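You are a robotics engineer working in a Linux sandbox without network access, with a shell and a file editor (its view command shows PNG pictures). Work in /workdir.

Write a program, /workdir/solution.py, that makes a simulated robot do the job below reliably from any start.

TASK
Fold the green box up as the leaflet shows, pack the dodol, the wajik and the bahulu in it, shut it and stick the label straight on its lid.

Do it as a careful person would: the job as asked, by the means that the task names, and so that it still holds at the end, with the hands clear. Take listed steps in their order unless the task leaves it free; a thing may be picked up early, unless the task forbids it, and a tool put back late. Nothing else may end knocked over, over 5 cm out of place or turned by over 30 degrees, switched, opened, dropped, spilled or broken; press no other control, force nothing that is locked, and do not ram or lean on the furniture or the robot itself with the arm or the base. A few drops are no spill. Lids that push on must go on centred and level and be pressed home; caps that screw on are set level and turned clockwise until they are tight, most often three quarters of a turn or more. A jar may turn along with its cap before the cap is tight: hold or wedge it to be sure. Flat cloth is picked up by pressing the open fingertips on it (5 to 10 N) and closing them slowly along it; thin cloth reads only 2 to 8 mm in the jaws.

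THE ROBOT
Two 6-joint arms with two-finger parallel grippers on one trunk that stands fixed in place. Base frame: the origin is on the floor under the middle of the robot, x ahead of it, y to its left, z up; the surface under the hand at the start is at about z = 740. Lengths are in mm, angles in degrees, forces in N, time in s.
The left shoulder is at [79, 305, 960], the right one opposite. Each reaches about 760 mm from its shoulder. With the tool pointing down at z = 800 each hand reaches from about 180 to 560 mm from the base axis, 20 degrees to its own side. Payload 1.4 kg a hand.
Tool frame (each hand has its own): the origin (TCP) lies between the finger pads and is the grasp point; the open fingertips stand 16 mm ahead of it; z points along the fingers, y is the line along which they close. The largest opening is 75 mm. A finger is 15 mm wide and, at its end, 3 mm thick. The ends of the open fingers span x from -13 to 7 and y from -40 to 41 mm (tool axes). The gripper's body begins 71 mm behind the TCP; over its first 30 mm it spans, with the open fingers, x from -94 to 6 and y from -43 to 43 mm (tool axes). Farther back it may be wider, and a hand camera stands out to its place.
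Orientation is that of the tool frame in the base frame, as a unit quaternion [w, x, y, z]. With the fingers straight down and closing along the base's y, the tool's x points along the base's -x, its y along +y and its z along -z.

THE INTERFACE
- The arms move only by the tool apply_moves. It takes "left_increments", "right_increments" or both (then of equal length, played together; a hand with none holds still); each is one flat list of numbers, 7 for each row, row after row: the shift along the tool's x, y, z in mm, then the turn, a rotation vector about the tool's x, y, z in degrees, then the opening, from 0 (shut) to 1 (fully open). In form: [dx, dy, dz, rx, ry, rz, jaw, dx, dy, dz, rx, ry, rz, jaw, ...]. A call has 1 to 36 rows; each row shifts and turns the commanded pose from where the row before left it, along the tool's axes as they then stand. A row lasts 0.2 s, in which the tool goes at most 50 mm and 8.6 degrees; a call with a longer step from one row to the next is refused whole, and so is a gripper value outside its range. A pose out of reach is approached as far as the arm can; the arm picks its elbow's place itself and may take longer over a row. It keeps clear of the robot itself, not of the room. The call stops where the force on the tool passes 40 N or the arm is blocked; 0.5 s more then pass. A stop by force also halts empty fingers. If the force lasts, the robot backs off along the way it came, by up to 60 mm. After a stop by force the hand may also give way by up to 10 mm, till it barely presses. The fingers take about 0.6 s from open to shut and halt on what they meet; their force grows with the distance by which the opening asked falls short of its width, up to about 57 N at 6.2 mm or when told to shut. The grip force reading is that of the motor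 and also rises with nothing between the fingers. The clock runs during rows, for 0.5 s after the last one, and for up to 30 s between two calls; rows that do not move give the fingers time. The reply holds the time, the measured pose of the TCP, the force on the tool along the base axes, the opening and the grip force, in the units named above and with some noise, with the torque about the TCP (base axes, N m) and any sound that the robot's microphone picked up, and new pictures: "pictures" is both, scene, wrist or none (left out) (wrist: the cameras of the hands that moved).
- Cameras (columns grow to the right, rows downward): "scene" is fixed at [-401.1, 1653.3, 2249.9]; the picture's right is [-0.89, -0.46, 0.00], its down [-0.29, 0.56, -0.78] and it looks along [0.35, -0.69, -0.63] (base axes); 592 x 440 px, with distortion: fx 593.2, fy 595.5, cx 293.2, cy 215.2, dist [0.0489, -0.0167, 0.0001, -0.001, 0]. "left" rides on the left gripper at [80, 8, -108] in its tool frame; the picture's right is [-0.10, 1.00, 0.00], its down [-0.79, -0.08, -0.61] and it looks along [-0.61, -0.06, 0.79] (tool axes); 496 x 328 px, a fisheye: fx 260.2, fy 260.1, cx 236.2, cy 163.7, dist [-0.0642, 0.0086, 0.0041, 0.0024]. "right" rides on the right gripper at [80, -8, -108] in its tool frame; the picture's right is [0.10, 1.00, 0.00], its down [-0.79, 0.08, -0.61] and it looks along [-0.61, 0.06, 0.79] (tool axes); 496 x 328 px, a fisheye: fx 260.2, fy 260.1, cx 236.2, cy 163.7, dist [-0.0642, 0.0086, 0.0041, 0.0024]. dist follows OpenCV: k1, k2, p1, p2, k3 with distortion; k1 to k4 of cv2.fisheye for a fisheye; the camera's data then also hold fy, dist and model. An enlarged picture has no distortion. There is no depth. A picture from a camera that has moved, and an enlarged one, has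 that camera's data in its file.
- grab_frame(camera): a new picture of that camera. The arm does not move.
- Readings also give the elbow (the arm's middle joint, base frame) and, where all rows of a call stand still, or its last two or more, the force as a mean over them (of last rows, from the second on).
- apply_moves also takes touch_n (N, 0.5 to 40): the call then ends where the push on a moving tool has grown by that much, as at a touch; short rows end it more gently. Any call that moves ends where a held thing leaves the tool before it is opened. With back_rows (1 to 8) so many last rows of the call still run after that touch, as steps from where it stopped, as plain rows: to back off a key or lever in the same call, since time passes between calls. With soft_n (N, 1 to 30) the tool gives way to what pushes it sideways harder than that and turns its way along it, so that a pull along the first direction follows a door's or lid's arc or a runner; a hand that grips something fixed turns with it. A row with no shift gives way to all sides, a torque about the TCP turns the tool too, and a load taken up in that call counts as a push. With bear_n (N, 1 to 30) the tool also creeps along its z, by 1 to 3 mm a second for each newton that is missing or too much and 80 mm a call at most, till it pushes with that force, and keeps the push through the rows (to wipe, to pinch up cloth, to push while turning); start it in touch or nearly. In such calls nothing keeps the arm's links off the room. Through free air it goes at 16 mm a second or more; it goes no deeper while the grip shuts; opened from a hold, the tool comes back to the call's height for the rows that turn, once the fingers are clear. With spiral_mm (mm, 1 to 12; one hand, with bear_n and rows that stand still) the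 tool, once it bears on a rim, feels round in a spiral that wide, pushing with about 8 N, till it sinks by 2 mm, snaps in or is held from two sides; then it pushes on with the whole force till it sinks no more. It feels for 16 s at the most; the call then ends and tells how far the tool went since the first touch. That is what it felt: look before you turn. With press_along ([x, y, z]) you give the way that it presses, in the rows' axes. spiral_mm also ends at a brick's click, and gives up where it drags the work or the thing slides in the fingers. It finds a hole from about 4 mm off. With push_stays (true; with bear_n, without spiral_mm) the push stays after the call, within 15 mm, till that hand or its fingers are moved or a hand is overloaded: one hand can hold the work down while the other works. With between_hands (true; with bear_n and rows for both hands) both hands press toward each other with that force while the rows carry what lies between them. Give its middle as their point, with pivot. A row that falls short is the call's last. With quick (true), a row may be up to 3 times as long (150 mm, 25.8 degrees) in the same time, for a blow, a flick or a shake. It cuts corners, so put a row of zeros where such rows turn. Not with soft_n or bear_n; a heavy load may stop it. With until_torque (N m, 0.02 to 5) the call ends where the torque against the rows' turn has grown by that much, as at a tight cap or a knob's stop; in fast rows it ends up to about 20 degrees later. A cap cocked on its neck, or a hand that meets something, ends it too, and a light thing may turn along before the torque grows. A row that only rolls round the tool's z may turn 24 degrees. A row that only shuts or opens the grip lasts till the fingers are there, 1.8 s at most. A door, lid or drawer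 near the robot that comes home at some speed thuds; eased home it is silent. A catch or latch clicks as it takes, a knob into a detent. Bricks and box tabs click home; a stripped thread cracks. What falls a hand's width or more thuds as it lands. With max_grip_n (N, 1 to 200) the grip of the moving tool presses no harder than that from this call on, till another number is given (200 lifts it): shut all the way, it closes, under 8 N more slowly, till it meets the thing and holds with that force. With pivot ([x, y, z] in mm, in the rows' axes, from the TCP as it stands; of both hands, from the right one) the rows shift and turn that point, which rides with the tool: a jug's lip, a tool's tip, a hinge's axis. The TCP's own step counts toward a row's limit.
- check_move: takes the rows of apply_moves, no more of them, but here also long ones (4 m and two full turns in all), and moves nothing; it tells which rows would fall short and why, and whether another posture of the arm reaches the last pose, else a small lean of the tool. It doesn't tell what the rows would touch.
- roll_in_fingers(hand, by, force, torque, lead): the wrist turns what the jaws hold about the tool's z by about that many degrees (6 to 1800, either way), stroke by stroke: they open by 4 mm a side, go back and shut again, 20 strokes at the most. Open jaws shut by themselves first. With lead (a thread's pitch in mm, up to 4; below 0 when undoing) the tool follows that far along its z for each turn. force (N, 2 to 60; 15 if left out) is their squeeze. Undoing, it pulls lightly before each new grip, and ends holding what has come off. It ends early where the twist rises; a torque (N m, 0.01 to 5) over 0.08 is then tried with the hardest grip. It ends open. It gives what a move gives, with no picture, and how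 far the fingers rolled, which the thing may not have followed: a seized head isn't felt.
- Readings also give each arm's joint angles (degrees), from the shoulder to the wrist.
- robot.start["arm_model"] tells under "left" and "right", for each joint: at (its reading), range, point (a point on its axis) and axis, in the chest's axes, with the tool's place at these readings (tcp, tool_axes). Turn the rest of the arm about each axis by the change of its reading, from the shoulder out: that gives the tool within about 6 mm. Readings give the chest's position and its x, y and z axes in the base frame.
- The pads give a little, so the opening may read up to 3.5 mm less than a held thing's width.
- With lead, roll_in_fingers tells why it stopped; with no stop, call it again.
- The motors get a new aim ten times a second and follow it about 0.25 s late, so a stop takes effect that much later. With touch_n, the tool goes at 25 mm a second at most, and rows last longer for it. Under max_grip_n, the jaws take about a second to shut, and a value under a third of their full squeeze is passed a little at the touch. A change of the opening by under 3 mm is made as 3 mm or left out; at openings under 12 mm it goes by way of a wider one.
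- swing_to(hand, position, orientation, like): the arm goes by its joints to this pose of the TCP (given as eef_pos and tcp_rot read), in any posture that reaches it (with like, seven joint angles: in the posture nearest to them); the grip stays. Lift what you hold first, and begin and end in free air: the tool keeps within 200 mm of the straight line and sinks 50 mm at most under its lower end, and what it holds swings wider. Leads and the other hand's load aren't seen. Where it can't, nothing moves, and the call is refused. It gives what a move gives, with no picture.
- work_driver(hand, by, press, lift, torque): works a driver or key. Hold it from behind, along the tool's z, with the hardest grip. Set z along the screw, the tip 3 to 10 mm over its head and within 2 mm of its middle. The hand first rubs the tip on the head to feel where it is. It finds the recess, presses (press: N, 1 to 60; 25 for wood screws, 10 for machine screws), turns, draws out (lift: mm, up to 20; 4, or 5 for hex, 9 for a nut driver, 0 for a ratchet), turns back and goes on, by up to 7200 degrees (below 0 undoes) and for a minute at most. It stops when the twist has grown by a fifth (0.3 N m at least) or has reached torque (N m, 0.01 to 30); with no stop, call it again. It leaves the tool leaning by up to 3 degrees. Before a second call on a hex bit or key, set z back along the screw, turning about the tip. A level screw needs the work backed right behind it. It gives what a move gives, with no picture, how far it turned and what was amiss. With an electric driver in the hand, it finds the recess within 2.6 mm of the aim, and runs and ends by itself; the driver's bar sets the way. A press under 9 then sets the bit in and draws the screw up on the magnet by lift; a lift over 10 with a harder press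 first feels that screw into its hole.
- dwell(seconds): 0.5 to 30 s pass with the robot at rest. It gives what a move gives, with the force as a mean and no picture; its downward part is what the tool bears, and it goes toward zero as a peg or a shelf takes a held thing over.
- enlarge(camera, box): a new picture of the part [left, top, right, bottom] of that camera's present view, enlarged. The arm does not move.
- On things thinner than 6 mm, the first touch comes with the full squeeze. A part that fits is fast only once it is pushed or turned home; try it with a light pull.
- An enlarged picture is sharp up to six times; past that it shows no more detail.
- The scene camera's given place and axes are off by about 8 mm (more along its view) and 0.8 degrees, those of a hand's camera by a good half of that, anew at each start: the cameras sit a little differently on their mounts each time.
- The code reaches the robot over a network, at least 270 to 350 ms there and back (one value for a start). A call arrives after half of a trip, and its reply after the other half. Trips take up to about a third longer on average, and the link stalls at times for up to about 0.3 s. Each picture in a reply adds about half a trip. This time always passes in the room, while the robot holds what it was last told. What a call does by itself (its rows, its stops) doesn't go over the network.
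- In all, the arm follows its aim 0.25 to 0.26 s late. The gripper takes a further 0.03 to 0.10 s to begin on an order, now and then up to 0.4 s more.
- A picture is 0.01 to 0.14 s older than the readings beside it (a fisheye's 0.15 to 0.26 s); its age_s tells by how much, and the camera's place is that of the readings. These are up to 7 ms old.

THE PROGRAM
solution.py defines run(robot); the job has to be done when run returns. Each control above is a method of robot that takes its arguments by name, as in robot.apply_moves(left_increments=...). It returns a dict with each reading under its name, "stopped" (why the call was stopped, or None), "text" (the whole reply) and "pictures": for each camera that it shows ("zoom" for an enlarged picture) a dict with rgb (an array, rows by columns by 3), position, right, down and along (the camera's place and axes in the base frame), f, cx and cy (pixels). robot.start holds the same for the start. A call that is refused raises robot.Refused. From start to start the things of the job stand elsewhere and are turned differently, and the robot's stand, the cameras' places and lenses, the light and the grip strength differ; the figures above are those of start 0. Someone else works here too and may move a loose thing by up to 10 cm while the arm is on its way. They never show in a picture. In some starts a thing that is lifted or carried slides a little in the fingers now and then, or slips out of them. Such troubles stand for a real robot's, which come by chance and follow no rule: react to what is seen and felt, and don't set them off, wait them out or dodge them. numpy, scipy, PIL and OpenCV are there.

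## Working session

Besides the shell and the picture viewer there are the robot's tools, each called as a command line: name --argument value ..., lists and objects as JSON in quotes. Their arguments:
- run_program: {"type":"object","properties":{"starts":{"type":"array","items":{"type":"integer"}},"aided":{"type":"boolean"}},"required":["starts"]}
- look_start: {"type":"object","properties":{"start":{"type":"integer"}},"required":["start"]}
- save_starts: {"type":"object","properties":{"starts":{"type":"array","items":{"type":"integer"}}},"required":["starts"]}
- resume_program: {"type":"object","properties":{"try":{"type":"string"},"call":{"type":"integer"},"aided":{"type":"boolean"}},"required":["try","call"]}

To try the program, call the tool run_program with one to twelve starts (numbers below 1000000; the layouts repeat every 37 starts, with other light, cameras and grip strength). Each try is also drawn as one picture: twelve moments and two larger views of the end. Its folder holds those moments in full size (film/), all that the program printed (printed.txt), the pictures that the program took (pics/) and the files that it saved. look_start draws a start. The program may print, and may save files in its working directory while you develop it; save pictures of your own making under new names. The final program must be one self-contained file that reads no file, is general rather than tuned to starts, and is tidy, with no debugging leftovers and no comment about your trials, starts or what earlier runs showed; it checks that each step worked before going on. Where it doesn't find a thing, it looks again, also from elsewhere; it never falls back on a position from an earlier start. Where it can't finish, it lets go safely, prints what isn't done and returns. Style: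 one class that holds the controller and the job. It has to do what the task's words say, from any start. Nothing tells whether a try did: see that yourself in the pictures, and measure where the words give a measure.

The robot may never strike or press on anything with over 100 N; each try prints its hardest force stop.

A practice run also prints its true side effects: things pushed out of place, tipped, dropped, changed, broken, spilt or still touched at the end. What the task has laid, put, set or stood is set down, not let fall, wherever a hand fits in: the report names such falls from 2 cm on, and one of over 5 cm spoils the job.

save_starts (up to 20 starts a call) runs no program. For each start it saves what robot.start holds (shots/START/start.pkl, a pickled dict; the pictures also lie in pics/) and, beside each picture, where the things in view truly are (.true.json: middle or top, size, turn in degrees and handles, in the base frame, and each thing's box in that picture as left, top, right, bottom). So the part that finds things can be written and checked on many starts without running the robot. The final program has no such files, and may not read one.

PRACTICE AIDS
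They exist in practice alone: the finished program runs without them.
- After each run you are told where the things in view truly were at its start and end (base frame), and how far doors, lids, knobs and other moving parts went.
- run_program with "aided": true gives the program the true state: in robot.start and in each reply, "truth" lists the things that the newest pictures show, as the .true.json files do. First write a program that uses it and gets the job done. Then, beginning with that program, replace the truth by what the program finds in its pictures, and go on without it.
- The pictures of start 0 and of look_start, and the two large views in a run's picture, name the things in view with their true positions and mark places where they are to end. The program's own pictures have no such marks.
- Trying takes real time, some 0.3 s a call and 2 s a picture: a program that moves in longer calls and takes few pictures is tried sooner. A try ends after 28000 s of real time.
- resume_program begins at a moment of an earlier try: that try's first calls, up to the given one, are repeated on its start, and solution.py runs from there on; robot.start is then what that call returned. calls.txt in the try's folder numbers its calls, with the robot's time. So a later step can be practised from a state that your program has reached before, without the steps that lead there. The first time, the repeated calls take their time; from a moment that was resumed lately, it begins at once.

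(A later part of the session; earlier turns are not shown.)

```bash
cd /workdir; cat src/01_const.py; cat src/40_fold.py
```

```text
# The blank, lying flat. Each panel: its parent, the way in which it extends from its crease,
# the crease's distance from the middle along that way, and its outline from crease end to crease end.
HALF_CARD = 1.5
FLOOR_X, FLOOR_Y, WALL = 98.3, 54.1, 63.1
EAR = [(95, 57), (143, 58), (147, 62), (147, 100), (122, 114), (95, 115.2)]
MIDDLE_PANELS = {
    "front": ("floor", -Y, 54.1, [(-97, -54.1), (-97, -117.3), (-11, -117.3), (-7.5, -109.5), (0, -106.5),
                                  (7.5, -109.5), (11, -117.3), (97, -117.3), (97, -54.1)]),
    "back": ("floor", Y, 54.1, [(97, 54.1), (97, 117.2), (-97, 117.2), (-97, 54.1)]),
    "lid": ("back", Y, 117.2, [(88, 117.2), (88, 221.8), (-88, 221.8), (-88, 117.2)]),
    "tuck": ("lid", Y, 221.8, [(83.5, 221.8), (83.5, 262), (81, 271), (75, 277), (67, 280), (-67, 280),
                               (-75, 277), (-81, 271), (-83.5, 262), (-83.5, 221.8)]),
}
SIDE_PANELS = {
    "front ear": ("front", 95, [(x, -y) for x, y in EAR[::-1]]),
    "back ear": ("back", 95, EAR),
    "outer": ("floor", 98.3, [(98.3, -55.5), (161.3, -55.5), (161.3, 55.5), (98.3, 55.5)]),
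    "top": ("outer", 161.3, [(161.3, -53.5), (168.1, -53.5), (168.1, 53.5), (161.3, 53.5)]),
    "inner": ("top", 168.1, [(168.1, -51.5), (232, -49), (232, 49), (168.1, 51.5)]),
    "wing": ("lid", 87, [(87, 118), (100, 123), (115, 132), (130, 146), (143.5, 165), (143.5, 197), (87, 216.8)]),
}
SLOT = [(89, 17), (89, 39.5), (94, 39.5), (94, 17), (89, 17)]

# The sweets in the order of packing, with the hues of their wrappers (0 is red, 1 yellow), and the things' sizes.
SWEETS = {"dodol": (0.15, 0.55), "wajik": (0.55, 1.0), "bahulu": (-0.3, 0.15)}
SWEET, FEEDER, LABEL = np.array([46.0, 85, 18]), np.array([118.0, 120, 75]), np.array([60.0, 80])

# The left gripper's outline as its camera sees it when it is open, from the fingertips.
GRIPPER_OUTLINE = [
    [(6.5, -62, -75), (7.4, -61.1, -71.3), (7.4, -55.1, -56.6), (7.1, -47.6, -38), (6.7, -44.4, -28.9),
     (6, -40.2, -1.3), (6, -37.5, -1.3), (-7.3, -37.5, -1.6), (-37.1, -37.5, -44.1), (-48.4, -37.5, -60.8)],
    [(-36.4, 37.5, -47.6), (-8.8, 37.5, -3.4), (6, 37.5, -1.3), (6, 40.2, -1.3), (7.2, 44.4, -29.9),
     (7.6, 49.8, -44), (7.1, 59.8, -67), (6.4, 60.6, -80.6)],
    [(2.3, -17.9, -88.6), (2.3, -1, -88.6)],
    [(8.4, 3.1, -81.7), (8.5, 21, -81.7)],
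]

# For each joint: how far its motor and its gear give (degrees per N m), and its dead band from friction.
SOFTNESS = 1 / np.radians([80, 80, 80, 10, 10, 10])
GIVE = np.array([0.1, 0.03, 0.04, 0.25, 0.55, 0.4])
DEAD_BAND = np.array([0.22, 0.9, 0.62, 0.63, 0.48, 0.5])
# What is learnt about an arm: joint offsets, pose of its base, pose of its camera, give under load.
ARM_MEAN = np.r_[np.zeros(18), 0, 0, -0.1, 0.6, 0.9, 0]
ARM_SPREAD = np.r_[np.full(6, 3.0), 1, 1, 1, 15, 15, 8, 0.4, 0.4, 0.4, 4, 4, 6, 0.01, 0.2, 0.3, 0.5, 0.5, 0.5]
LOOK_NOISE = np.r_[np.full(3, 0.15), np.full(3, 0.7)]
PLATE = (np.array([-150, -600, 801]), np.array([151, 600, 864]))

# A crease: its stiffness (N mm per degree and mm of length), the share of a bend that stays, the bend
# that springs back whole, and the time in which that part sets too while the bend is held.
CREASE, SET_SHARE, YIELD, CREEP = 0.013, 0.6, 15.0, 10.0
# Flaps that are lifted off the table: their length, and where along the crease they can be taken.
FLAPS = {"front": (63.2, (-72, -45, 45, 72)), "tuck": (58.2, (-48, 0, 48)),
         **{f"{h} inner": (60.0, (0,)) for h in HANDS}, **{f"{h} wing": (56.5, (181 * SIDE[h],)) for h in HANDS}}
HOLD, LEVER_PRESS, PINCH_PRESS, SWEET_GRIP, TWIST = 15.0, 19.0, 3.8, 4.0, 450.0
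FLAP_TIME, WALL_TIME = 12, 18
# Grips on a sweet: how far the hand leans along it, and how far from its middle it is taken.
GRIP_LEANS, GRIP_OFFSETS = (0, 14, -14, 28, -28, 42, -42, 55, -55), (0, 13, -13, 26, -26)
# How far from the label's middle the fingertips hold it and how far it follows them as they leave; the middle of the shut lid's top.
LABEL_GRIP, LABEL_DRAG, LID = 23.0, 3.0, np.array([0, 1.8, WALL + 2 * HALF_CARD])


class Snag(Exception):
    """A step that did not go as planned."""


def to(goal=None, **more):
    """A waypoint: goal (pose of the fingertips), force, at (where it acts), jaw, step, rows, angles (of the box)."""
    return dict(more, goal=goal)


def aimed(along, x):
    """The turn of a hand with its fingers along a way and its camera toward x."""
    along = unit(along)
    x = unit(x - along * dot(along, np.asarray(x, float))[..., None])
    return np.stack(np.broadcast_arrays(x, np.cross(along, x), along), -1)


def placed(turn, place, at=(0, 0, 0)):
    """The pose with this turn that puts the hand's point `at` on a place."""
    return pose(turn, place) @ shift(-np.asarray(at, float))


def choices(*lists):
    """All the combinations of some values, as one array for each list."""
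    return [v.ravel() for v in np.meshgrid(*(np.asarray(v) for v in lists), indexing="ij")]


def uprights(tilts=(14, 28)):
    """Turns of a hand that points more or less down, and their tilts."""
    tilt, way, roll = choices((0, *tilts), range(0, 360, 45), range(0, 360, 45))
    tilt, way, roll = (v[(tilt > 0) | (way == 0)] for v in (tilt, way, roll))
    return spin(np.c_[cos(way), sin(way), 0 * way], tilt) @ spin(Z, roll) @ spin(Y, 180), tilt


def block(place, size):
    return place, size * (-0.5, -0.5, 0), size * (0.5, 0.5, 1)


def box_distance(points, low, high):
    gap = np.maximum(low - points, points - high)
    return norm(np.maximum(gap, 0)) + np.minimum(gap.max(-1), 0)


class Packer:
    """The controller of the two arms, and the job."""

    # ---------------------------------------------------------------- folding

    @staticmethod
    def set_by(rest, angle, seconds=0):
        """Where a crease rests after it has been held at an angle."""
        slack = YIELD * np.exp(-seconds / CREEP)
        return min(rest, SET_SHARE * (angle + slack)) if angle < -slack else max(rest, SET_SHARE * (angle - slack))

    def moment(self, name, angle, rest=None):
        """The moment (N mm) that holds a crease at an angle."""
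        return CREASE * self.panels[name].length * (angle - self.set_by(self.angles[name] if rest is None else rest, angle))

    def flap_angle(self, name):
        return self.angles[name] + (self.angles[name.replace("inner", "top")] if "inner" in name else 0)

    @staticmethod
    def flap_at(name, angle):
        """The crease angles that turn a flap. An inner wall turns about two creases."""
        top = angle ** 3 / 180 ** 2 / 2
        return {name: angle - top, name.replace("inner", "top"): top} if "inner" in name else {name: angle}

    def ears(self, name):
        return [child for child, panel in self.panels.items() if panel.parent == name and "ear" in child]

    def kin(self, name):
        """The panels that fingers may touch when they take a flap."""
        return [name, self.panels[name].parent, *self.ears(name)]

    def lever_step(self, name, top):
        """One finger presses on a flat flap's crease, the other takes its edge, and the hand tips it up."""
        panel, (length, spots) = self.panels[name], FLAPS[name]
        spot, flip, lean = choices(spots, (1, -1), (0, 8, -8))
        crease, x = panel.hinge + panel.axis * spot[:, None] + Z * HALF_CARD, panel.axis * flip[:, None]
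        turns = aimed(-Z * cos(lean[:, None]) + x * sin(lean[:, None]), x)
        outward = np.sign(turns[:, :, 1] @ panel.way)
        rest = max(self.flap_angle(name), 0)
        depth = length * sin(rest)

        def on(angle, along, up=0, jaw=None, share=1.0, **more):
            heel = along * (np.exp(1j * np.radians(angle)) if along > 0 else 1)
            span = length * np.exp(1j * np.radians(angle)) - heel
            jaw = jaw or np.sqrt(abs(span) ** 2 - depth ** 2)
            tilt = np.degrees(np.angle(span) - np.arcsin(depth / abs(span))) - 3
            at = np.c_[-6.3 * np.sign(lean), -outward * jaw / 2, 0 * lean]
            goal = placed(spin(panel.axis, tilt) @ turns, crease + panel.way * heel.real + Z * (heel.imag + up), at)
            return to(goal, jaw=jaw, at=at * (1, share, 1), angles={name: angle}, **more)

        start, share = length * cos(rest) + 6.5 - OPEN, self.random.uniform(0.5, 0.75)
        lift = [on(rest + top * t, min(start + 2.5, -3) * (1 - t)) for t in np.linspace(0, 1, 7)[1:]]
        step = self.step(
            "lever " + name, self.lever, abs(lean) / 1.5, self.kin(name),
            above=[on(rest, start, 50, OPEN)], near=[on(rest, start, 9, OPEN)],
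            press=[on(rest, start, 0, OPEN, 0.2, force=-3 * Z, rows=2), to(rows=2),
                   on(rest, start, 0, OPEN, share, force=-LEVER_PRESS * Z, rows=2), on(rest, start + 2.5, share=share, rows=4)],
            lift=lift, leave=[on(rest + top, -6, 0, OPEN, force=0 * Z, rows=2), on(rest + top / 2, -8, 8, OPEN), on(rest + 8, start, 60, OPEN)])
        step.phases["lift"] = [dict(way, jaw=0) for way in [dict(step.phases["press"][-1], rows=2), *lift]]
        step.seconds = 10 * (top < 40)
        step.after, step.disturbs = {name: self.set_by(rest, rest + top, step.seconds)}, self.ears(name)
        return step

    def lever(self, job):
        self.begin(job)
        self.play(job, "near")
        self.settle(job.hand)
        self.play(job, "press", max_grip_n=200)
        self.play(job, "lift", max_grip_n=self.random.uniform(9, 12.5))
        if job.step.seconds:
            self.wait(job.step.seconds)
        self.play(job, "leave", max_grip_n=200)

    def pinch_ways(self, name, spots, leans, angle=90.0, depth=30.0, held=False):
        """Waypoints that close a hand on a raised flap and stand it at an angle; the grip on it; the costs."""
        panel, rest = self.panels[name], self.flap_angle(name)
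        length = FLAPS[name][0]
        spot, flip, lean = choices(spots, (1, -1), leans)
        x = panel.axis * flip[:, None]
        turns = aimed(-panel.way * cos(lean[:, None]) + x * sin(lean[:, None]), x)
        outward = -np.sign(turns[:, 2, 1])
        frame = self.folded(self.flap_at(name, angle))[name]

        def at_edge(a, deep, jaw, clear=0, **more):
            edge = carry(self.folded(self.flap_at(name, a))[name], panel.hinge + panel.way * length + panel.axis * spot[:, None])
            at = np.c_[-6.3 * np.sign(lean), outward * (jaw / 2 - clear), 0 * lean]
            goal = placed(frame[:3, :3] @ turns, edge - frame[:3, :3] @ panel.way * deep, at)
            low = 2 - goal[:, 2, 3] + abs(goal[:, 2, 1]) * jaw / 2 + abs(goal[:, 2, 0]) * 6.3
            return to(goal @ shift(np.outer(np.maximum(low, 0) / goal[:, 2, 2].clip(max=-0.3), Z)), jaw=jaw,
                      angles=self.flap_at(name, a), **more)

        if rest < angle - 22:
            depth = min(depth, length * sin(rest))
            stages = np.linspace(rest, angle, 2 + int((angle - rest) / 11))[:-1]
            spans = depth / np.tan(np.radians(stages + 90 - angle))
            wide = min(spans[0] + 28, OPEN)
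            ways = [at_edge(rest, deep, wide, 12) for deep in (-22, depth)]
            ways += [at_edge(a, depth, min(span + 4, wide - 8), -1.5, force=-PINCH_PRESS * Z, rows=2) for a, span in zip(stages, spans)]
        else:
            slant = depth * np.tan(np.radians(min(rest - angle, 55)))
            ways = [at_edge(rest, deep, 36 + abs(slant), 18 + max(slant, 0)) for deep in (-22, depth)]
        ways += [at_edge(angle, depth, 0, rows=3), to(force=-PINCH_PRESS * Z * (not held), rows=2)]
        return ways, inv(frame) @ ways[-2]["goal"], abs(lean) / 5 + abs(angle - 90) / 8

    def pinch(self, job):
        self.play(job, "pinch", max_grip_n=200)
        if self.width(job.hand) > 4:
            self.await_jaws(job.hand)
        if not 0.8 < self.width(job.hand) < 6 + 7 * ("outer" in job.step.title):
            raise Snag("the flap is not in the fingers")
        planned = self.arms[job.hand].goal
        off = self.where(job.hand)[:3, 3] - planned[:3, 3]
        job.place, job.slip = shift(off * (1, 1, 0)) @ job.place, shift(planned[2, :3] * off[2])

    def letting_go(self, name, grip, angles):
        frame = self.folded(angles)[name]
        along = frame[:3, :3] @ self.panels[name].way
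        return [to(frame @ grip, jaw=0, angles=angles, force=0 * Z), to(jaw=34, rows=2), to(shift(along * 55) @ frame @ grip)]

    def fold_step(self, name, peak, seconds, angle):
        """A hand pinches a raised flap and bends it over, against the table."""
        ways, grip, costs = self.pinch_ways(name, FLAPS[name][1], (0, 15, -15, 30, -30, 42, -42), angle)
        rest = self.set_by(self.flap_angle(name), peak - 15 * ("inner" in name), seconds)

        def at(a):
            angles = self.flap_at(name, a)
            frame = self.folded(angles)[name]
            moment = self.moment(name, angles[name]) * (a > rest)
            hinge = carry(inv(grip), self.panels[name].hinge + self.panels[name].axis * (grip[:, :3, 3] @ self.panels[name].axis)[:, None, None])
            lever = (inv(frame @ grip)[:, :3, :3] @ self.panels[name].way) * -moment / PINCH_PRESS
            return to(frame @ grip, jaw=0, angles=angles, force=-PINCH_PRESS * Z, at=hinge[:, 0] + lever)

        loose = max(min(angle, rest + 35), rest)
        step = self.step(
            f"fold {name} from {angle} to {peak}", self.fold, costs, self.kin(name), above=ways[:1], pinch=ways[1:],
            over=[at(a) for a in np.linspace(angle, peak, 2 + int((peak - angle) / 14))[1:]],
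            back=[at(a) for a in np.linspace(peak, loose, 2 + int((peak - loose) / 20))[1:]],
            leave=self.letting_go(name, grip, self.flap_at(name, loose)))
        step.seconds, step.after = seconds, self.flap_at(name, rest)
        step.disturbs = self.ears(name)
        return step

    def fold(self, job):
        self.begin(job)
        self.pinch(job)
        self.play(job, "over")
        if job.step.seconds:
            self.settle(job.hand, times=1, within=4)
            self.wait(job.step.seconds)
        self.play(job, "back")
        self.play(job, "leave")

    def handles(self):
        """Grips on the standing flaps, by which the box can be slid."""
        steps = []
        for name, (_, spots) in FLAPS.items():
            parent = self.folded()[self.panels[name].line[-2 - ("inner" in name)]]
            if self.flap_angle(name) > 30 and parent[2, 2] > cos(12):
                for angle in (90, 70) if self.flap_angle(name) < 70 else (90,):
                    ways, grip, costs = self.pinch_ways(name, spots, (0, 17, -17, 32, -32), angle)
                    steps.append(self.step("slide by " + name, self.slide, costs, self.kin(name), above=ways[:1], pinch=ways[1:],
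                                           leave=self.letting_go(name, grip, self.flap_at(name, angle))))
                    steps[-1].after = self.flap_at(name, self.set_by(self.flap_angle(name), angle, 8))
        return steps + [self.wall_handle(side) for side in HANDS if self.flap_angle(side + " inner") > 170]

    def wall_handle(self, side):
        y, flip, lean = choices((0, 24, -24), (1, -1), (0, 17, -17, 32, -32))
        x = Y * flip[:, None]
        goals = pose(aimed(-Z * cos(lean[:, None]) + x * sin(lean[:, None]), x), np.c_[0 * y - 95 * SIDE[side], y, 0 * y + 42])
        return self.step(f"slide by {side} outer", self.slide, abs(lean) / 5 + abs(y) / 12, self.side_wall(side),
                         above=[to(shift(0, 0, 48) @ goals, jaw=36)],
                         pinch=[to(goals), to(jaw=0, rows=3), to(force=-PINCH_PRESS * Z, rows=2)],
                         leave=[to(force=0 * Z), to(jaw=34, rows=2), to(shift(0, 0, 55) @ goals)])

    def side_wall(self, side):
        return [name for name in self.panels if side in name and "wing" not in name]

    def against(self, name, angles, turns, points):
        """Poses in which shut fingers lie against the outer face of a panel, and how far they had to give way."""
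        panel, frame = self.panels[name], self.folded(angles)[name]
        goals = pose(turns, carry(frame, points))
        balls, radii = carry(inv(frame) @ goals, self.fingers[:, :3]), self.fingers[:, 3]
        inside = (balls[..., :2] @ panel.normals.T < panel.limits + radii[:, None]).all(-1)
        depth = np.where(inside, balls[..., 2] + radii, 0).max(-1)
        goals = shift(-frame[:3, 2] * depth[:, None]) @ goals
        goals[:, 2, 3] = np.maximum(goals[:, 2, 3], 8)
        return goals, depth

    def push_step(self, name, peak, seconds):
        """Shut fingers push a standing flap over, while the other hand holds the box."""
        panel, rest = self.panels[name], self.angles[name]
        if "ear" in name:
            radius, spots = 38, (86 * np.sign(panel.outline[0, 1]) * panel.axis[1],)
        else:
            radius, spots = FLAPS[name][0] - 16, FLAPS[name][1]
        turns, tilts = uprights((14, 28, 40))
        k, spot, follow = choices(range(len(turns)), spots, (0, 0.45) if "ear" in name else (0,))
        axis = self.folded()[name][:3, :3] @ panel.axis
        points = (panel.hinge + panel.way * radius + panel.axis * spot[:, None]) * (1, 1, 0)
        after = self.set_by(rest, peak, seconds)
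        depths = []

        def at(a, clear=0, up=0, share=None):
            goals, depth = self.against(name, {name: a}, spin(axis, follow * (a - peak)) @ turns[k], points)
            normal = self.folded({name: a})[name][:3, 2]
            depths.append(depth)
            force = self.moment(name, a) if share is None else self.moment(name, peak) * share
            return to(shift(Z * up - unit(normal * (1, 1, 0.01)) * clear) @ goals, jaw=0, angles={name: a}, force=normal * force / radius)

        start, angles = [at(rest, 14, 65), at(rest, 14)], np.linspace(rest, peak, 10)
        over = [at(a) for a in angles]
        step = self.step(
            "push " + name, self.push, tilts[k] / 5 + np.max(depths, 0) / 3, (name,), True, above=start[:1],
            over=start[1:] + over,
            leave=[at(after + (peak - after) * t, share=t) for t in (0.66, 0.33, 0)] + [at(after - 4, 8, share=0), at(after - 4, 8, 65, 0)])
        step.holds, step.after = dict(over=seconds), {name: after}
        return step

    def push(self, job):
        self.begin(job)
        self.hold(job)
        self.bend(job)

    def linked(self, name, grip, angles, rests, press=0.0):
        """A waypoint for a hand that holds a panel and bends the parallel creases that lead to it."""
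        frames, axis = self.folded(angles), self.panels[name].axis
        rests.update({k: self.set_by(rest, angles[k]) for k, rest in rests.items()})
        hinges = np.array([carry(frames[k], self.panels[k].hinge) for k in rests])
        moments = np.array([self.moment(k, angles[k], rest) for k, rest in rests.items()])
        levers, goal = np.cross(axis, hinges[-1] - hinges), frames[name] @ grip
        force = np.linalg.solve(levers.T @ levers + 150 * np.eye(3), levers.T @ (moments - moments[-1]) - 150 * press * Z)
        point = hinges[-1] + np.cross(force, axis) * moments[-1] / max(force @ force, 4) + axis * (goal[:, :3, 3] @ axis)[:, None]
        return to(goal, jaw=0, angles=angles, force=force, at=carry(inv(goal), point[:, None])[:, 0])

    def tuck_step(self, title, slope, routes):
        """A hand takes the tuck and by it bends the back wall and the lid.

        A route is a time to hold and its stops: the angles of back wall and lid, and how steeply the tuck stands.
        """
        rests = {name: self.angles[name] for name in ("back", "lid", "tuck")}
        here = np.array([rests["back"], rests["lid"], slope])

        def angles(back, lid, slope):
            return {"back": back, "lid": lid, "tuck": slope - back - lid}

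        def through(seconds, *stops):
            nonlocal here
            stops = np.array([here, *stops])
            here = stops[-1]
            ways = [self.linked("tuck", grip, angles(*stop), rests) for a, b in zip(stops, stops[1:])
                    for stop in np.linspace(a, b, 2 + int(norm(b - a) / 26))[1:]]
            rests.update({name: self.set_by(rest, angles(*here)[name], seconds) for name, rest in rests.items()})
            return ways

        ways, grip, costs = self.pinch_ways("tuck", (0, 28, -28, 52, -52), (0, 14, -14, 28, -28), angles(*here)["tuck"], 34, True)
        phases = {name: through(*route) for name, route in routes.items()}
        after = {name: rests[name] for name in ("back", "lid")}
        leave = through(0, (*after.values(), np.clip(sum(rests.values()), slope - 10, slope + 20)))
        step = self.step(title, self.bend_by_pinch, costs + abs(slope - 90) / 8, ("tuck",), True, above=ways[:1], pinch=ways[1:],
                         **phases, leave=leave + self.letting_go("tuck", grip, angles(*here)))
        step.after, step.disturbs = after, ["tuck", *self.ears("back")]
        step.holds = {name: route[0] for name, route in routes.items()}
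        return step

    def lid_step(self, slope):
        """Pushes the tuck along the table, so that back wall and lid buckle up and the lid is bent backward."""
        routes = dict(lift=(4, (62, 6, slope + 15)), down=(0, (12, -12, slope), (26, -40, slope))) if self.angles["lid"] > -20 else {}
        return self.tuck_step("lid back", slope, dict(routes, over=(10, (58, -87, slope), (86, -119, slope))))

    def back_step(self, slope, high):
        """Bends the back wall over the floor, with the lid for a strut."""
        return self.tuck_step("back wall", slope, dict(over=(WALL_TIME, (100, -58, (slope + high) / 2), (126, -62, high), (143, -68, high))))

    def bend_by_pinch(self, job):
        self.begin(job)
        self.hold(job)
        self.pinch(job)
        self.bend(job)

    def raise_step(self, side, slope):
        """A hand pinches an inner wall and stands its outer wall up."""
        name, outer = side + " inner", side + " outer"
        ways, grip, costs = self.pinch_ways(name, (0, 22, -22), (0, 15, -15, 30, -30))
        fold = self.flap_angle(name)

        def at(a, top):
            return {outer: a, **self.flap_at(name, top - a)}

        rests = {k: self.angles[k] for k in (outer, name)}
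        over = [self.linked(name, grip, at(92 * t, 90 + (slope - 90) * t), rests, PINCH_PRESS) for t in np.linspace(0, 1, 8)[1:]]
        rest = self.set_by(0, 92, 4)
        step = self.step(
            "raise " + side, self.bend_by_pinch, costs + (120 - slope) / 3, (name,), True, above=ways[:1], pinch=ways[1:],
            over=over, leave=self.letting_go(name, grip, at(rest + 4, min(rest + fold, slope))))
        step.holds, step.after = dict(over=4), {outer: rest}
        return step

    def roll_step(self, side, deep):
        """One finger rolls the inner wall in, the other backs the outer wall, and both squeeze the tabs home."""
        name, outer = side + " inner", side + " outer"
        panel, fold, start = self.panels[name], self.flap_angle(name), self.angles[outer]
        spot, flip, lean, tilt = choices((0, 12, -12, 24, -24), (1, -1), (0, 12, -12, 24, -24), (25, 15))
        x = panel.axis * flip[:, None]
        turns = aimed(-Z * cos(lean[:, None]) + x * sin(lean[:, None]), x)
        inward = -np.sign(turns[:, :, 1] @ panel.way)

        def at(a, bent, radius, jaw, share, force, clear=0, up=0, **more):
            angles = {outer: a, **self.flap_at(name, bent)}
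            frame = self.folded(angles)[name]
            point = carry(frame, (panel.hinge + panel.way * radius + panel.axis * spot[:, None]) * (1, 1, 0))
            tip = np.c_[-6.3 * np.sign(lean), inward * (jaw / 2 + 2.7 * (a + bent < 170)), 0 * lean]
            goal = placed(spin(panel.axis, -tilt * share) @ turns, point + panel.way * clear + Z * up, tip)
            return to(goal, jaw=jaw, angles=angles, at=tip, force=frame[:3, 2] * force * 0.4 * (1 if jaw > 50 else Z), **more)

        step = self.step(
            "roll " + side, self.roll, abs(lean) / 4 + abs(spot) / 7 + (25 - tilt) / 3, self.side_wall(side), True,
            above=[at(start, fold, 38, 66, 1, 0, 14, 45)],
            over=[at(start, fold, 38, 66, 1, 0, 14), at((start + 80) / 2, fold + 8, 38, 66, 1, 1.5), at(80, max(fold + 16, 60), 38, 66, 1, 2.5),
                  at(85, max(fold + 20, 80), 38, 66, 1, 4), at(88, 100, 38, 66, 1, 5)],
            down=[at(90, 104, 38, 46, 1, 5, rows=3), at(90, 120, 38, 43, 0.6, 5, rows=2), at(90, 136, 40, 37, 0.3, 5, rows=2),
                  at(90, 152, 40, 28, 0, 5, rows=2), at(90, 166, (40 + deep) / 2, 20, 0, 4, rows=2), at(90, 174, deep, 14, 0, 2, rows=2)],
            squeeze=[at(90, 180, deep, 10, 0, 0), to(jaw=0, force=-4 * Z, rows=4)],
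            leave=[to(jaw=30, force=0 * Z, rows=2), at(90, 180, deep, 30, 0, 0, -10, 75)])
        step.after = {outer: 90, **self.flap_at(name, 180)}
        step.mishaps = [{outer: a, side + " top": top, name: 92} for a, top in ((57, 12), (75, 30))]
        return step

    def roll(self, job):
        self.begin(job)
        self.hold(job)
        for phase in ("over", "down", "squeeze", "leave"):
            self.play(job, phase, max_grip_n=200)
        self.end(job)

    def flap_steps(self, name, enough, peak=0, seconds=0):
        """The steps, each with its rank, that bring a flap nearer to standing."""
        angle = self.flap_angle(name)
        if angle > enough:
            return []
        if angle < 13:
            return [(rank, self.lever_step, name, top) for rank, top in ((2, 48), (4, 38), (12, 28))]
        if angle < 38:
            return [(rank, self.fold_step, name, top, seconds * (top == peak), start)
                    for rank, start, top in ((0, 70, peak), (1, 70, 105), (1.5, 60, 95), (7, 90, peak), (8, 84, 95))]
        return [(0, self.fold_step, name, peak, seconds, start) for start in (90, 72)] + [(1, self.push_step, name, peak, seconds)]

    def folding_steps(self):
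        """The steps that can come next, each with its rank. There are none once the tray stands."""
        a, steps = self.angles, []

        def inners(enough):
            return [step for h in HANDS if a[h + " outer"] < 20 for step in self.flap_steps(h + " inner", enough, 115, 0)]

        if a["back"] < 13:
            steps = inners(35) + self.flap_steps("front", 79, 142, WALL_TIME) + self.flap_steps("tuck", 70, 140, FLAP_TIME)
            steps += [step for h in HANDS for step in self.flap_steps(h + " wing", 82, 150, FLAP_TIME)]
        if all(a[h + " outer"] < 20 for h in HANDS):
            if not steps and a["lid"] > -45:
                steps = [(0, self.lid_step, slope) for slope in (90, 104, 78)]
            if not steps and a["back"] < 79:
                steps = [(0, self.back_step, *slopes) for slopes in ((84, 116), (100, 112), (70, 100), (84, 100))]
            steps = steps or self.flap_steps("front", 79, 142, WALL_TIME)
        steps = steps or [(0, self.push_step, name, 143, 10) for name in a
                                        if "ear" in name and a[name] < 73 and a[name.split()[0] + " outer"] < 20]
        for side in HANDS if not steps else ():
            if a[side + " outer"] < 40:
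                steps += [(0, self.raise_step, side, slope) for slope in (120, 100)]
            elif self.flap_angle(side + " inner") < 170:
                steps += [(0, self.roll_step, side, 48), (1, self.roll_step, side, 36)]
        return [(rank, make(*args)) for rank, make, *args in steps]

    def advance(self, steps, move=False):
        """Does the best of some steps that can be done. Where there is no good one, or if told to, it moves the box."""
        ranked = sorted(((rank + 3 * self.failures.get(step.title, 0), step) for rank, step in steps), key=lambda s: s[0])

        def first(steps):
            return next(filter(None, (self.arrange(step, self.box) for step in steps if not move)), None)

        safe = self.box_room(self.box[None])[0, -2:].min() > -20
        job = (safe and first(step for rank, step in ranked if rank < 10) or self.shift_for([step for rank, step in steps if rank < 10])
               or first(step for rank, step in ranked))
        if not job:
            raise Snag("no step can be done with the box where it is")
        before = dict(self.angles)
        try:
            job.step.run(job)
        except Snag as snag:
            self.recover(snag)
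        self.inspect(job.hand, job.step.after, job.step.disturbs, job.step.mishaps)
        if hasattr(job, "way"):
            self.failures = {}
        elif all(abs(self.angles[name] - before[name]) < 3 for name in job.step.after):
            self.failures[job.step.title] = self.failures.get(job.step.title, 0) + 1

    def fold_tray(self):
        steps = self.folding_steps()
        if steps:
            self.advance(steps)
        return not steps
```

```bash
cd /workdir; cat src/30_plan.py src/60_work.py
```

```text
    # ---------------------------------------------------------------- choosing how to do a step

    def step(self, title, run, costs, touch=(), held=False, **phases):
        """A step in the box frame. Its waypoints hold one pose for each of its variants."""
        last = dict(force=np.zeros(3), at=np.zeros(3), angles={})
        for way in sum(phases.values(), []):
            way.update({k: v for k, v in last.items() if way.get(k) is None})
            last = {k: way[k] for k in ("goal", "jaw", "force", "at", "angles")}
        ways = sum(phases.values(), [])
        ways = ways[:1] + [b for a, b in zip(ways, ways[1:]) if b["goal"] is not a["goal"] or b["jaw"] != a["jaw"]]
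        s = SimpleNamespace(title=title, run=run, phases=phases, touch=touch, held=held, holders=None, variety=2 + 4 * held,
                            after={}, disturbs=(), mishaps=(), needs=(), spots=None, hold=HOLD, held_from=0,
                            goals=np.stack([way["goal"] for way in ways], 1),
                            slabs=[self.slabs(way["angles"]) for way in ways],
                            jaws=np.tile([float(way["jaw"]) for way in ways], (len(costs), 1)),
                            forces=np.array([way["force"] for way in ways], float),
                            at=np.stack([np.broadcast_to(way["at"], (len(costs), 3)) for way in ways], 1))
        s.gaps = {h: np.min([self.gap(self.hand_balls(h, s.goals[:, k], s.jaws[:, k]), slabs, touch)
                             for k, slabs in enumerate(s.slabs)], 0) for h in HANDS}
        s.costs = {h: costs - np.minimum(s.gaps[h], 8) for h in HANDS}
        return s

    def holders(self, step):
        """The ways in which fingertips, shut or spread, can press the box to the table while a step is done."""
        if step.holders is None:
            spots = [(x, y, 2 * HALF_CARD) for x in (-135, -115, -80, -45, -15, 15, 45, 80, 115, 135) for y in (-40, -18, 18, 40)]
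            spots += [(-SIDE[h] * 95, y, WALL + 2 * HALF_CARD) for h in HANDS for y in (-14, 6)
                      if self.flap_angle(h + " inner") > 165 and h + " outer" not in step.touch]
            spots = step.spots or spots
            grips = [(0, tilt, jaw) for tilt in (0, 14, -14, 27, -27) for jaw in (45, 70)] + [(0, 0, 0)]
            grips += [(tilt * sin(way), tilt * cos(way), 0) for tilt in (14, 28) for way in range(0, 360, 45)]
            spot, roll, grip = choices(range(len(spots)), range(0, 360, 30), range(len(grips)))
            places, tilts, jaws = np.array(spots)[spot], np.array(grips)[grip] * (1, 1, 0), np.array(grips)[grip, 2]
            at = np.c_[-6.3 * np.sign(tilts[:, 1].round()), 2.7 * np.sign(tilts[:, 0].round()), 0 * jaws]
            goals, on_top = placed(spin(Z, roll) @ spin(Y, 180) @ spin(tilts, -1.0), places, at), places[:, 2] > WALL
            span = abs(goals[:, :2, 1]) * jaws[:, None] / 2
            left, right = (86 if any(h + " outer" in slabs for slabs in step.slabs) else 155 for h in HANDS)
            good = np.where(on_top, span[:, 0] < 1, ((places[:, :2] - span > (-left, -47)) & (places[:, :2] + span < (right, 47))).all(1))
            gaps = np.where(jaws == 0 if step.spots else good, 99.0, 0)
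            slabs = {(name, slab[0].round().tobytes()): slab for s in step.slabs[::2] for name, slab in s.items()}
            for key in list(slabs)[::-1]:
                k = np.flatnonzero(gaps > 2)
                balls = self.hand_balls("left", shift(Z * 12 * on_top[k, None]) @ goals[k], jaws[k])
                gaps[k] = np.minimum(gaps[k], self.gap(balls, {key: slabs[key]}))
            good = gaps > 2
            costs = norm(tilts) / 5 * (1 + 2 * on_top) + 4 * on_top + abs(places[:, 1]) / 14 - np.minimum(gaps, 8)
            step.holders = SimpleNamespace(
                variety=8, touch=(), goals=np.stack([shift(0, 0, 35) @ goals, goals], 1)[good],
                slabs=[step.slabs[0], slabs], jaws=np.c_[jaws, jaws][good], forces=np.array([0 * Z, -step.hold * Z]),
                at=np.stack([at, at], 1)[good], gaps=dict.fromkeys(HANDS, gaps[good]), costs=dict.fromkeys(HANDS, costs[good]))
        return step.holders

    def variants(self, step, h, place, margin, count, bias=None):
        """Some of the variants of a step that a hand can do with the box at a place, the best first."""
        index = np.flatnonzero(step.gaps[h] > 0)
        for keys in ([0], [len(step.forces) // 2, -1], slice(None)):
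            if not len(index):
                return []
            q, spare = self.motor_angles(h, place @ step.goals[index][:, keys])
            good = (spare.min(1) > 2 + margin / 2) & (abs(np.diff(q, axis=1)).max((1, 2), initial=0) < 200)
            index, q, spare = index[good], q[good], spare[good].min(1)
        costs = step.costs[h][index] - np.minimum(spare, 10)
        ranks = costs + self.random.uniform(0, step.variety, len(costs))
        if bias is not None:
            ranks += bias[index]
        order, found = np.argsort(ranks), []
        for part in np.split(order, range(count, len(order), count))[:4]:
            if len(found) >= count / 2 or not len(part):
                break
            push = self.torques(self.arms[h], q[part], step.forces @ place[:3, :3].T, step.at[index[part]])
            body = self.body(h, q[part], step.jaws[index[part]], push)
            room = self.room(body, step.touch).min(1)
            arm = carry(inv(place), body[:, :, 1, len(self.hand):])
            for k, slabs in enumerate(step.slabs):
                for frame, low, high in slabs.values():
                    room = np.minimum(room, box_distance(carry(inv(frame), arm[:, k]), low, high).min(1) - 42)
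            found += [SimpleNamespace(step=step, hand=h, index=index[v], body=body[i], holder=None,
                                      cost=costs[v] - min(room[i], 15)) for i, v in enumerate(part) if room[i] > margin]
        return sorted(found, key=lambda job: job.cost)

    def arrange(self, step, place, margin=0):
        """The best way to do a step with the box at a place, or None. One of the steps that it needs must be possible too."""
        jobs = []
        for h in HANDS:
            found = self.variants(step, h, place, margin, 12)[:12]
            if found and step.held:
                spots = self.holders(step).goals[:, 1]
                twists = np.array([abs(np.cross(step.goals[job.index, :, :3, 3] - spots[:, None, :3, 3], step.forces)[..., 2]).max(1)
                                   for job in found])
                twists = np.maximum(twists - 4 * step.holders.jaws[:, 0], 0)
                twists = twists / 25 + 199 * (twists > TWIST)
                middle = np.mean([job.body[:, 1, len(self.fingers):len(self.hand)] for job in found], (0, 1, 2))
                away = np.minimum(norm(carry(place @ spots, (-30, 0, -130)) - middle), 260)
                holders = [holder for bias in (twists.min(0) - away / 8, -away / 4)
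                           for holder in self.variants(step.holders, OTHER[h], place, margin, 24, bias)[:24]]
                if not holders:
                    continue
                bodies = np.array([holder.body[1] for holder in holders])[:, None]
                for job, twist in zip(found, twists):
                    gaps = self.apart(job.body[step.held_from::3], bodies).min(1)
                    costs = (np.array([holder.cost + twist[holder.index] for holder in holders])
                             - np.minimum(gaps, 15) + 199 * (gaps < margin))
                    job.holder, job.cost = holders[costs.argmin()], job.cost + costs.min()
                found = [job for job in found if job.cost < 110 and self.apart(job.body[step.held_from:, None], job.holder.body).min() > margin]
            jobs += found
        if jobs and step.needs and not any(self.arrange(later, place, margin + 3) for later in step.needs):
            return None
        return min(jobs, key=lambda job: job.cost, default=None)

    def prospects(self, step, places):
        """For many places of the box, the reach that the arms have to spare for a step at best."""
        best = np.full(len(places), -99.0)
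        for h in HANDS:
            index = self.random.permutation(np.flatnonzero(step.gaps[h] > 0))[:30]
            k, v = choices(range(len(places)), index)
            spare, count = np.full(len(k), 99.0), len(step.forces)
            for key in (count * 2 // 3, 0, count // 2, count - 1):
                if len(k):
                    goals = places[k] @ step.goals[v, key]
                    trunk = box_distance(carry(goals, self.hand[-8:, :3]), *PLATE).min(-1) - 45
                    spare = np.min([spare, self.motor_angles(h, goals)[1], trunk], 0)
                    k, v, spare = k[spare > 4], v[spare > 4], spare[spare > 4]
            np.maximum.at(best, k, spare)
        return np.minimum(best, np.max([self.prospects(later, places) for later in step.needs], 0)) if step.needs else best

    # ---------------------------------------------------------------- doing a step

    def approach(self, job):
        job.place, job.slip, job.holding = self.box, np.eye(4), False
        self.reach(job.hand, self.box @ job.step.goals[job.index, 0], job.step.jaws[job.index, 0], job.body)

    def begin(self, job):
        """Brings a hand to its step, with a last look at the box from where it is done."""
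        h, planned, angles = job.hand, self.box, dict(self.angles)
        self.approach(job)
        view = self.shoot(h)
        fit = self.look(h, view=view)
        job.place = self.eye(view) @ inv(fit.eye) if fit else self.box
        if (norm(carry(job.place, self.edges.points) - carry(planned, self.edges.points)).max() > 25
                or any(abs(self.angles[name] - angles[name]) > 10 for name in job.step.after)):
            raise Snag("the box is not as it was")
        self.touched = True

    def hold(self, job):
        """Presses the box to the table with the other hand."""
        holder = job.holder
        above, goal = self.box @ holder.step.goals[holder.index]
        self.travel(holder.hand, above, holder.step.jaws[holder.index, 0])
        self.move({holder.hand: [shift(0, 0, 7) @ goal, to(goal, force=-3 * Z, at=holder.step.at[holder.index, 1], rows=2),
                                 to(force=-job.step.hold * Z, rows=2)]}, 15)
        job.holding = True

    def play(self, job, phase, **options):
        """Does one phase of a step. The holder pushes back, and a pinching hand keeps the box from turning about it."""
        ways = [dict(way, goal=job.place @ way["goal"][job.index] @ job.slip, force=job.place[:3, :3] @ way["force"],
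                     at=np.broadcast_to(way["at"], (len(way["goal"]), 3))[job.index]) for way in job.step.phases[phase]]
        plans = {job.hand: ways}
        if job.holding:
            spot = self.arms[job.holder.hand].goal[:3, 3]
            for way in ways if "pinch" in job.step.phases else ():
                way["twist"] = 0.75 * np.cross(spot - way["goal"][:3, 3], way["force"])[2]
            plans[job.holder.hand] = [to(force=-job.step.hold * Z - row[1][:3] * (0.5, 0.5, 0))
                                      for row in self.expand(job.hand, ways, 14)]
        self.move(plans, 14, **options)

    def bend(self, job):
        """Plays the phases that bend creases, holding where told, and lets go."""
        for phase, seconds in job.step.holds.items():
            self.play(job, phase)
            if seconds:
                self.settle(job.hand, within=2.5)
                self.wait(seconds)
        self.play(job, "leave")
        self.end(job)

    def end(self, job):
        if job.holding:
            h = job.holder.hand
            self.move({h: [to(force=0 * Z, rows=2), shift(0, 0, 40) @ self.arms[h].goal]})

    def recover(self, snag):
        """Lets go after a step that went wrong and draws both hands back."""
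        print("trying again:", snag)
        for h in HANDS:
            a = self.arms[h]
            if a.load:
                continue
            self.move({h: to(force=0 * Z, jaw=max(self.width(h), 30), rows=3)}, max_grip_n=200)
            self.resync(h)
            if a.goal[2, 3] < TABLE + 130:
                ways = [a.goal @ shift(0, 0, -50), shift(0, 0, 45) @ a.goal @ shift(0, 0, -30), shift(0, 0, 60) @ a.goal]
                spare = self.motor_angles(h, np.array(ways))[1]
                if spare.max() > 0:
                    self.move({h: ways[np.argmax(spare > 0)]}, 12)
        self.touched = True

    # ---------------------------------------------------------------- moving the box

    def box_room(self, places):
        """What the box has to spare from each thing about it and from the table's edge, at these places."""
        poses = np.array(list(self.folded().values()))[self.edges.panel]
        points = (poses[:, :3, :3] @ self.edges.points[..., None])[..., 0] + poses[:, :3, 3]
        points = points[np.unique((points / 24).round(), axis=0, return_index=True)[1]]
        points = points[norm(np.maximum(abs(points[:, :2] - (0, 40)) - (70, 60), 0)) > 0].astype(np.float32)
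        gaps = [box_distance(carry((inv(frame) @ places).astype(np.float32), points), *np.float32([low, high])).min(-1) - 12
                for frame, low, high in (*self.obstacles.values(), (np.eye(4), *PLATE))]
        floor = carry(places, np.c_[self.panels["floor"].outline, np.zeros(4)])
        weight = carry(places, points.mean(0))[..., 0]
        return np.stack([*gaps, floor[..., 0].min(-1) - self.table_edge - 5, weight - self.table_edge - 80], -1)

    def slide_map(self):
        """A grid of places for the box, how far it has to slide to each, and each one's predecessor on the way."""
        middle = np.array([0, 50 * cos(min(self.angles["back"], 90)), 0])
        x, y, yaw = *carry(self.box, middle)[:2], heading(self.box)
        axes = (x + 20 * np.arange(-((x - 200) // 20), 1 + max(540 - x, 0) // 20),
                y + 20 * np.arange(-(max(y + 180, 0) // 20), 1 + max(180 - y, 0) // 20), yaw + 8.0 * np.arange(-16, 17))
        grid = np.stack(choices(*axes), -1)
        places, start = planar(*grid.T) @ shift(-middle), norm(grid - (x, y, yaw)).argmin()
        room = np.vstack([self.box_room(part) for part in np.array_split(places, 12)])
        free = np.flatnonzero((room >= np.minimum(room[start] - 2, 0)).all(1))
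        room = room[free].min(1)
        i, j = cKDTree(grid[free] / (20, 20, 8)).query_pairs(1.8, output_type="ndarray").T
        lengths = norm((grid[free[i]] - grid[free[j]]) * (1, 1, 2)) * (1 + np.clip(12 - room[i], 0, 30) / 12)
        far, before = dijkstra(coo_matrix((lengths, (i, j)), (len(free),) * 2), False, np.searchsorted(free, start), True)
        return places[free], far + 3 * np.clip(15 - room, 0, 30), before

    def slide_job(self, grips, way):
        """The best of some grips with which a hand can take the box along a way, or along most of it."""
        jobs = []
        for job in grips:
            h, grip = job.hand, job.step.goals[job.index, -2]
            q, spare = self.motor_angles(h, np.stack([way, shift(0, 0, 55) @ way]) @ grip)
            body = self.body(h, q[0], 40)
            jumps = abs(np.diff(q[0], axis=0, prepend=q[0, :1])).max(1)
            count = np.cumprod((spare.min(0) > 3) & (jumps < 100) & (self.room(body) > 0)).sum()
            if count > 1:
                jobs.append(SimpleNamespace(**{**vars(job), "body": np.concatenate([job.body, body[:count]]), "way": way[:count]}))
                if count == len(way):
                    break
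        return max(jobs, key=lambda job: len(job.way), default=None)

    def shift_for(self, steps):
        """A job that slides the box to where some of these steps can be done, or toward such a place."""
        grips = sorted((job for step in self.handles() for h in HANDS for job in self.variants(step, h, self.box, 0, 30)),
                       key=lambda job: job.cost)
        if not grips:
            return None
        places, far, before = self.slide_map()
        some = np.flatnonzero(np.isfinite(far) & (before >= 0))
        some = some[np.argsort(self.random.exponential(1, len(some)) * (far[some] + 100) ** 2)[:260]]
        if not len(some):
            return None
        spare = np.array([self.prospects(step, places[some]) for step in steps])
        aims = np.array([next(iter(step.after), step.title) for step in steps])
        worth = sum(np.where(spare[aims == aim].max(0) > 4, 120 + 4 * np.minimum(spare[aims == aim].max(0), 20), 0) for aim in set(aims))
        jobs, tries = [], 0
        for k in np.argsort(far[some] - worth):
            hopeful = [step for step, margin in zip(steps, spare[:, k]) if margin > 4]
            tries += len(hopeful)
            if any(self.arrange(step, places[some[k]], 5) for step in hopeful):
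                path = [some[k]]
                while before[path[0]] >= 0:
                    path.insert(0, before[path[0]])
                job = self.slide_job(grips, places[path])
                if job and len(job.way) == len(path):
                    return job
                jobs += [(len(path) - 1.3 * len(job.way), job)] if job else []
            if len(jobs) > 5 or tries > 150:
                break
        return min(jobs, key=lambda pair: pair[0])[1] if jobs else None

    def slide(self, job):
        self.begin(job)
        self.pinch(job)
        grip = job.step.phases["pinch"][-1]["goal"][job.index] @ job.slip
        self.move({job.hand: [to(place @ grip, force=-1.5 * Z) for place in job.way[1:]] + [to(rows=2)]}, 16)
        job.place = job.way[-1]
        self.box_places.append(np.r_[job.place[:2, 3], heading(job.place)])
        self.adjust()
        self.play(job, "leave")

    # ---------------------------------------------------------------- the job

    def get_bearings(self):
        """Learns the errors of both arms from the flat blank, and finds the table's edge and the things."""
        views = [self.prepare(h, self.robot.start["pictures"][h]) for h in HANDS]
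        for view in views:
            self.fit_mount(view)
            self.look(view.hand, view)
        for h in HANDS:
            self.park(OTHER[h])
            views += self.calibrate(h, 9)
            colours = np.vstack([view.rgb[::6, ::6].reshape(-1, 3) for view in views if view.hand == h])
            self.arms[h].white = np.median(colours[colours.min(1) > np.percentile(colours.min(1), 60)], 0)
        self.table_edge = self.find_table_edge(views)
        self.note_leaflet()
        for view in views:
            self.notice(view)
            if view.hand == "right" and "label" not in self.things:
                self.note_label(view)
        self.seek_label()
        for name in SWEETS:
            if name not in self.things:
                self.seek(name)
        self.note_leaflet()

    def note_leaflet(self):
        """Keeps the arms from the back of the table, where the leaflet stands, except where things are known to lie."""
        back = max(self.table_edge + 460, carry(self.box, self.edges.points)[:, 0].max())
        ys = [place[1, 3] for _, place in self.things.values() if place[0, 3] > back - 110]
        left, right = min([y - 85 for y in ys if y > 0] + [600]), max([y + 85 for y in ys if y < 0] + [-600])
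        self.obstacles["leaflet"] = (planar(back, 0, 0) @ pose(spin(Y, 20)), np.array([0, right, 0]), np.array([200, left, 300]))

    def persist(self, lack, one_try, tries):
        """Repeats a stage until it finds that it is done."""
        for _ in range(tries):
            try:
                if one_try():
                    return
            except Snag as snag:
                self.recover(snag)
                self.inspect("left", {})
        raise Snag(lack)

    def work(self):
        try:
            self.get_bearings()
            self.persist("the box is not folded", self.fold_tray, 75)
            for name in SWEETS:
                self.persist(f"the {name} is not packed", lambda: self.pack(name), 12)
            self.persist("the lid is not shut", self.shut_lid, 20)
            self.persist("the label is not on the lid", self.stick_label, 5)
            self.persist("the lid has not stayed shut", self.shut_lid, 3)
            print("done")
        except Snag as snag:
            print("not done:", snag)
        for h in HANDS:
            with suppress(Snag):
                self.arms[h].load = 0
                self.travel(h, shift(0, 0, 60) @ self.arms[h].goal, OPEN)
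                self.park(h)
```

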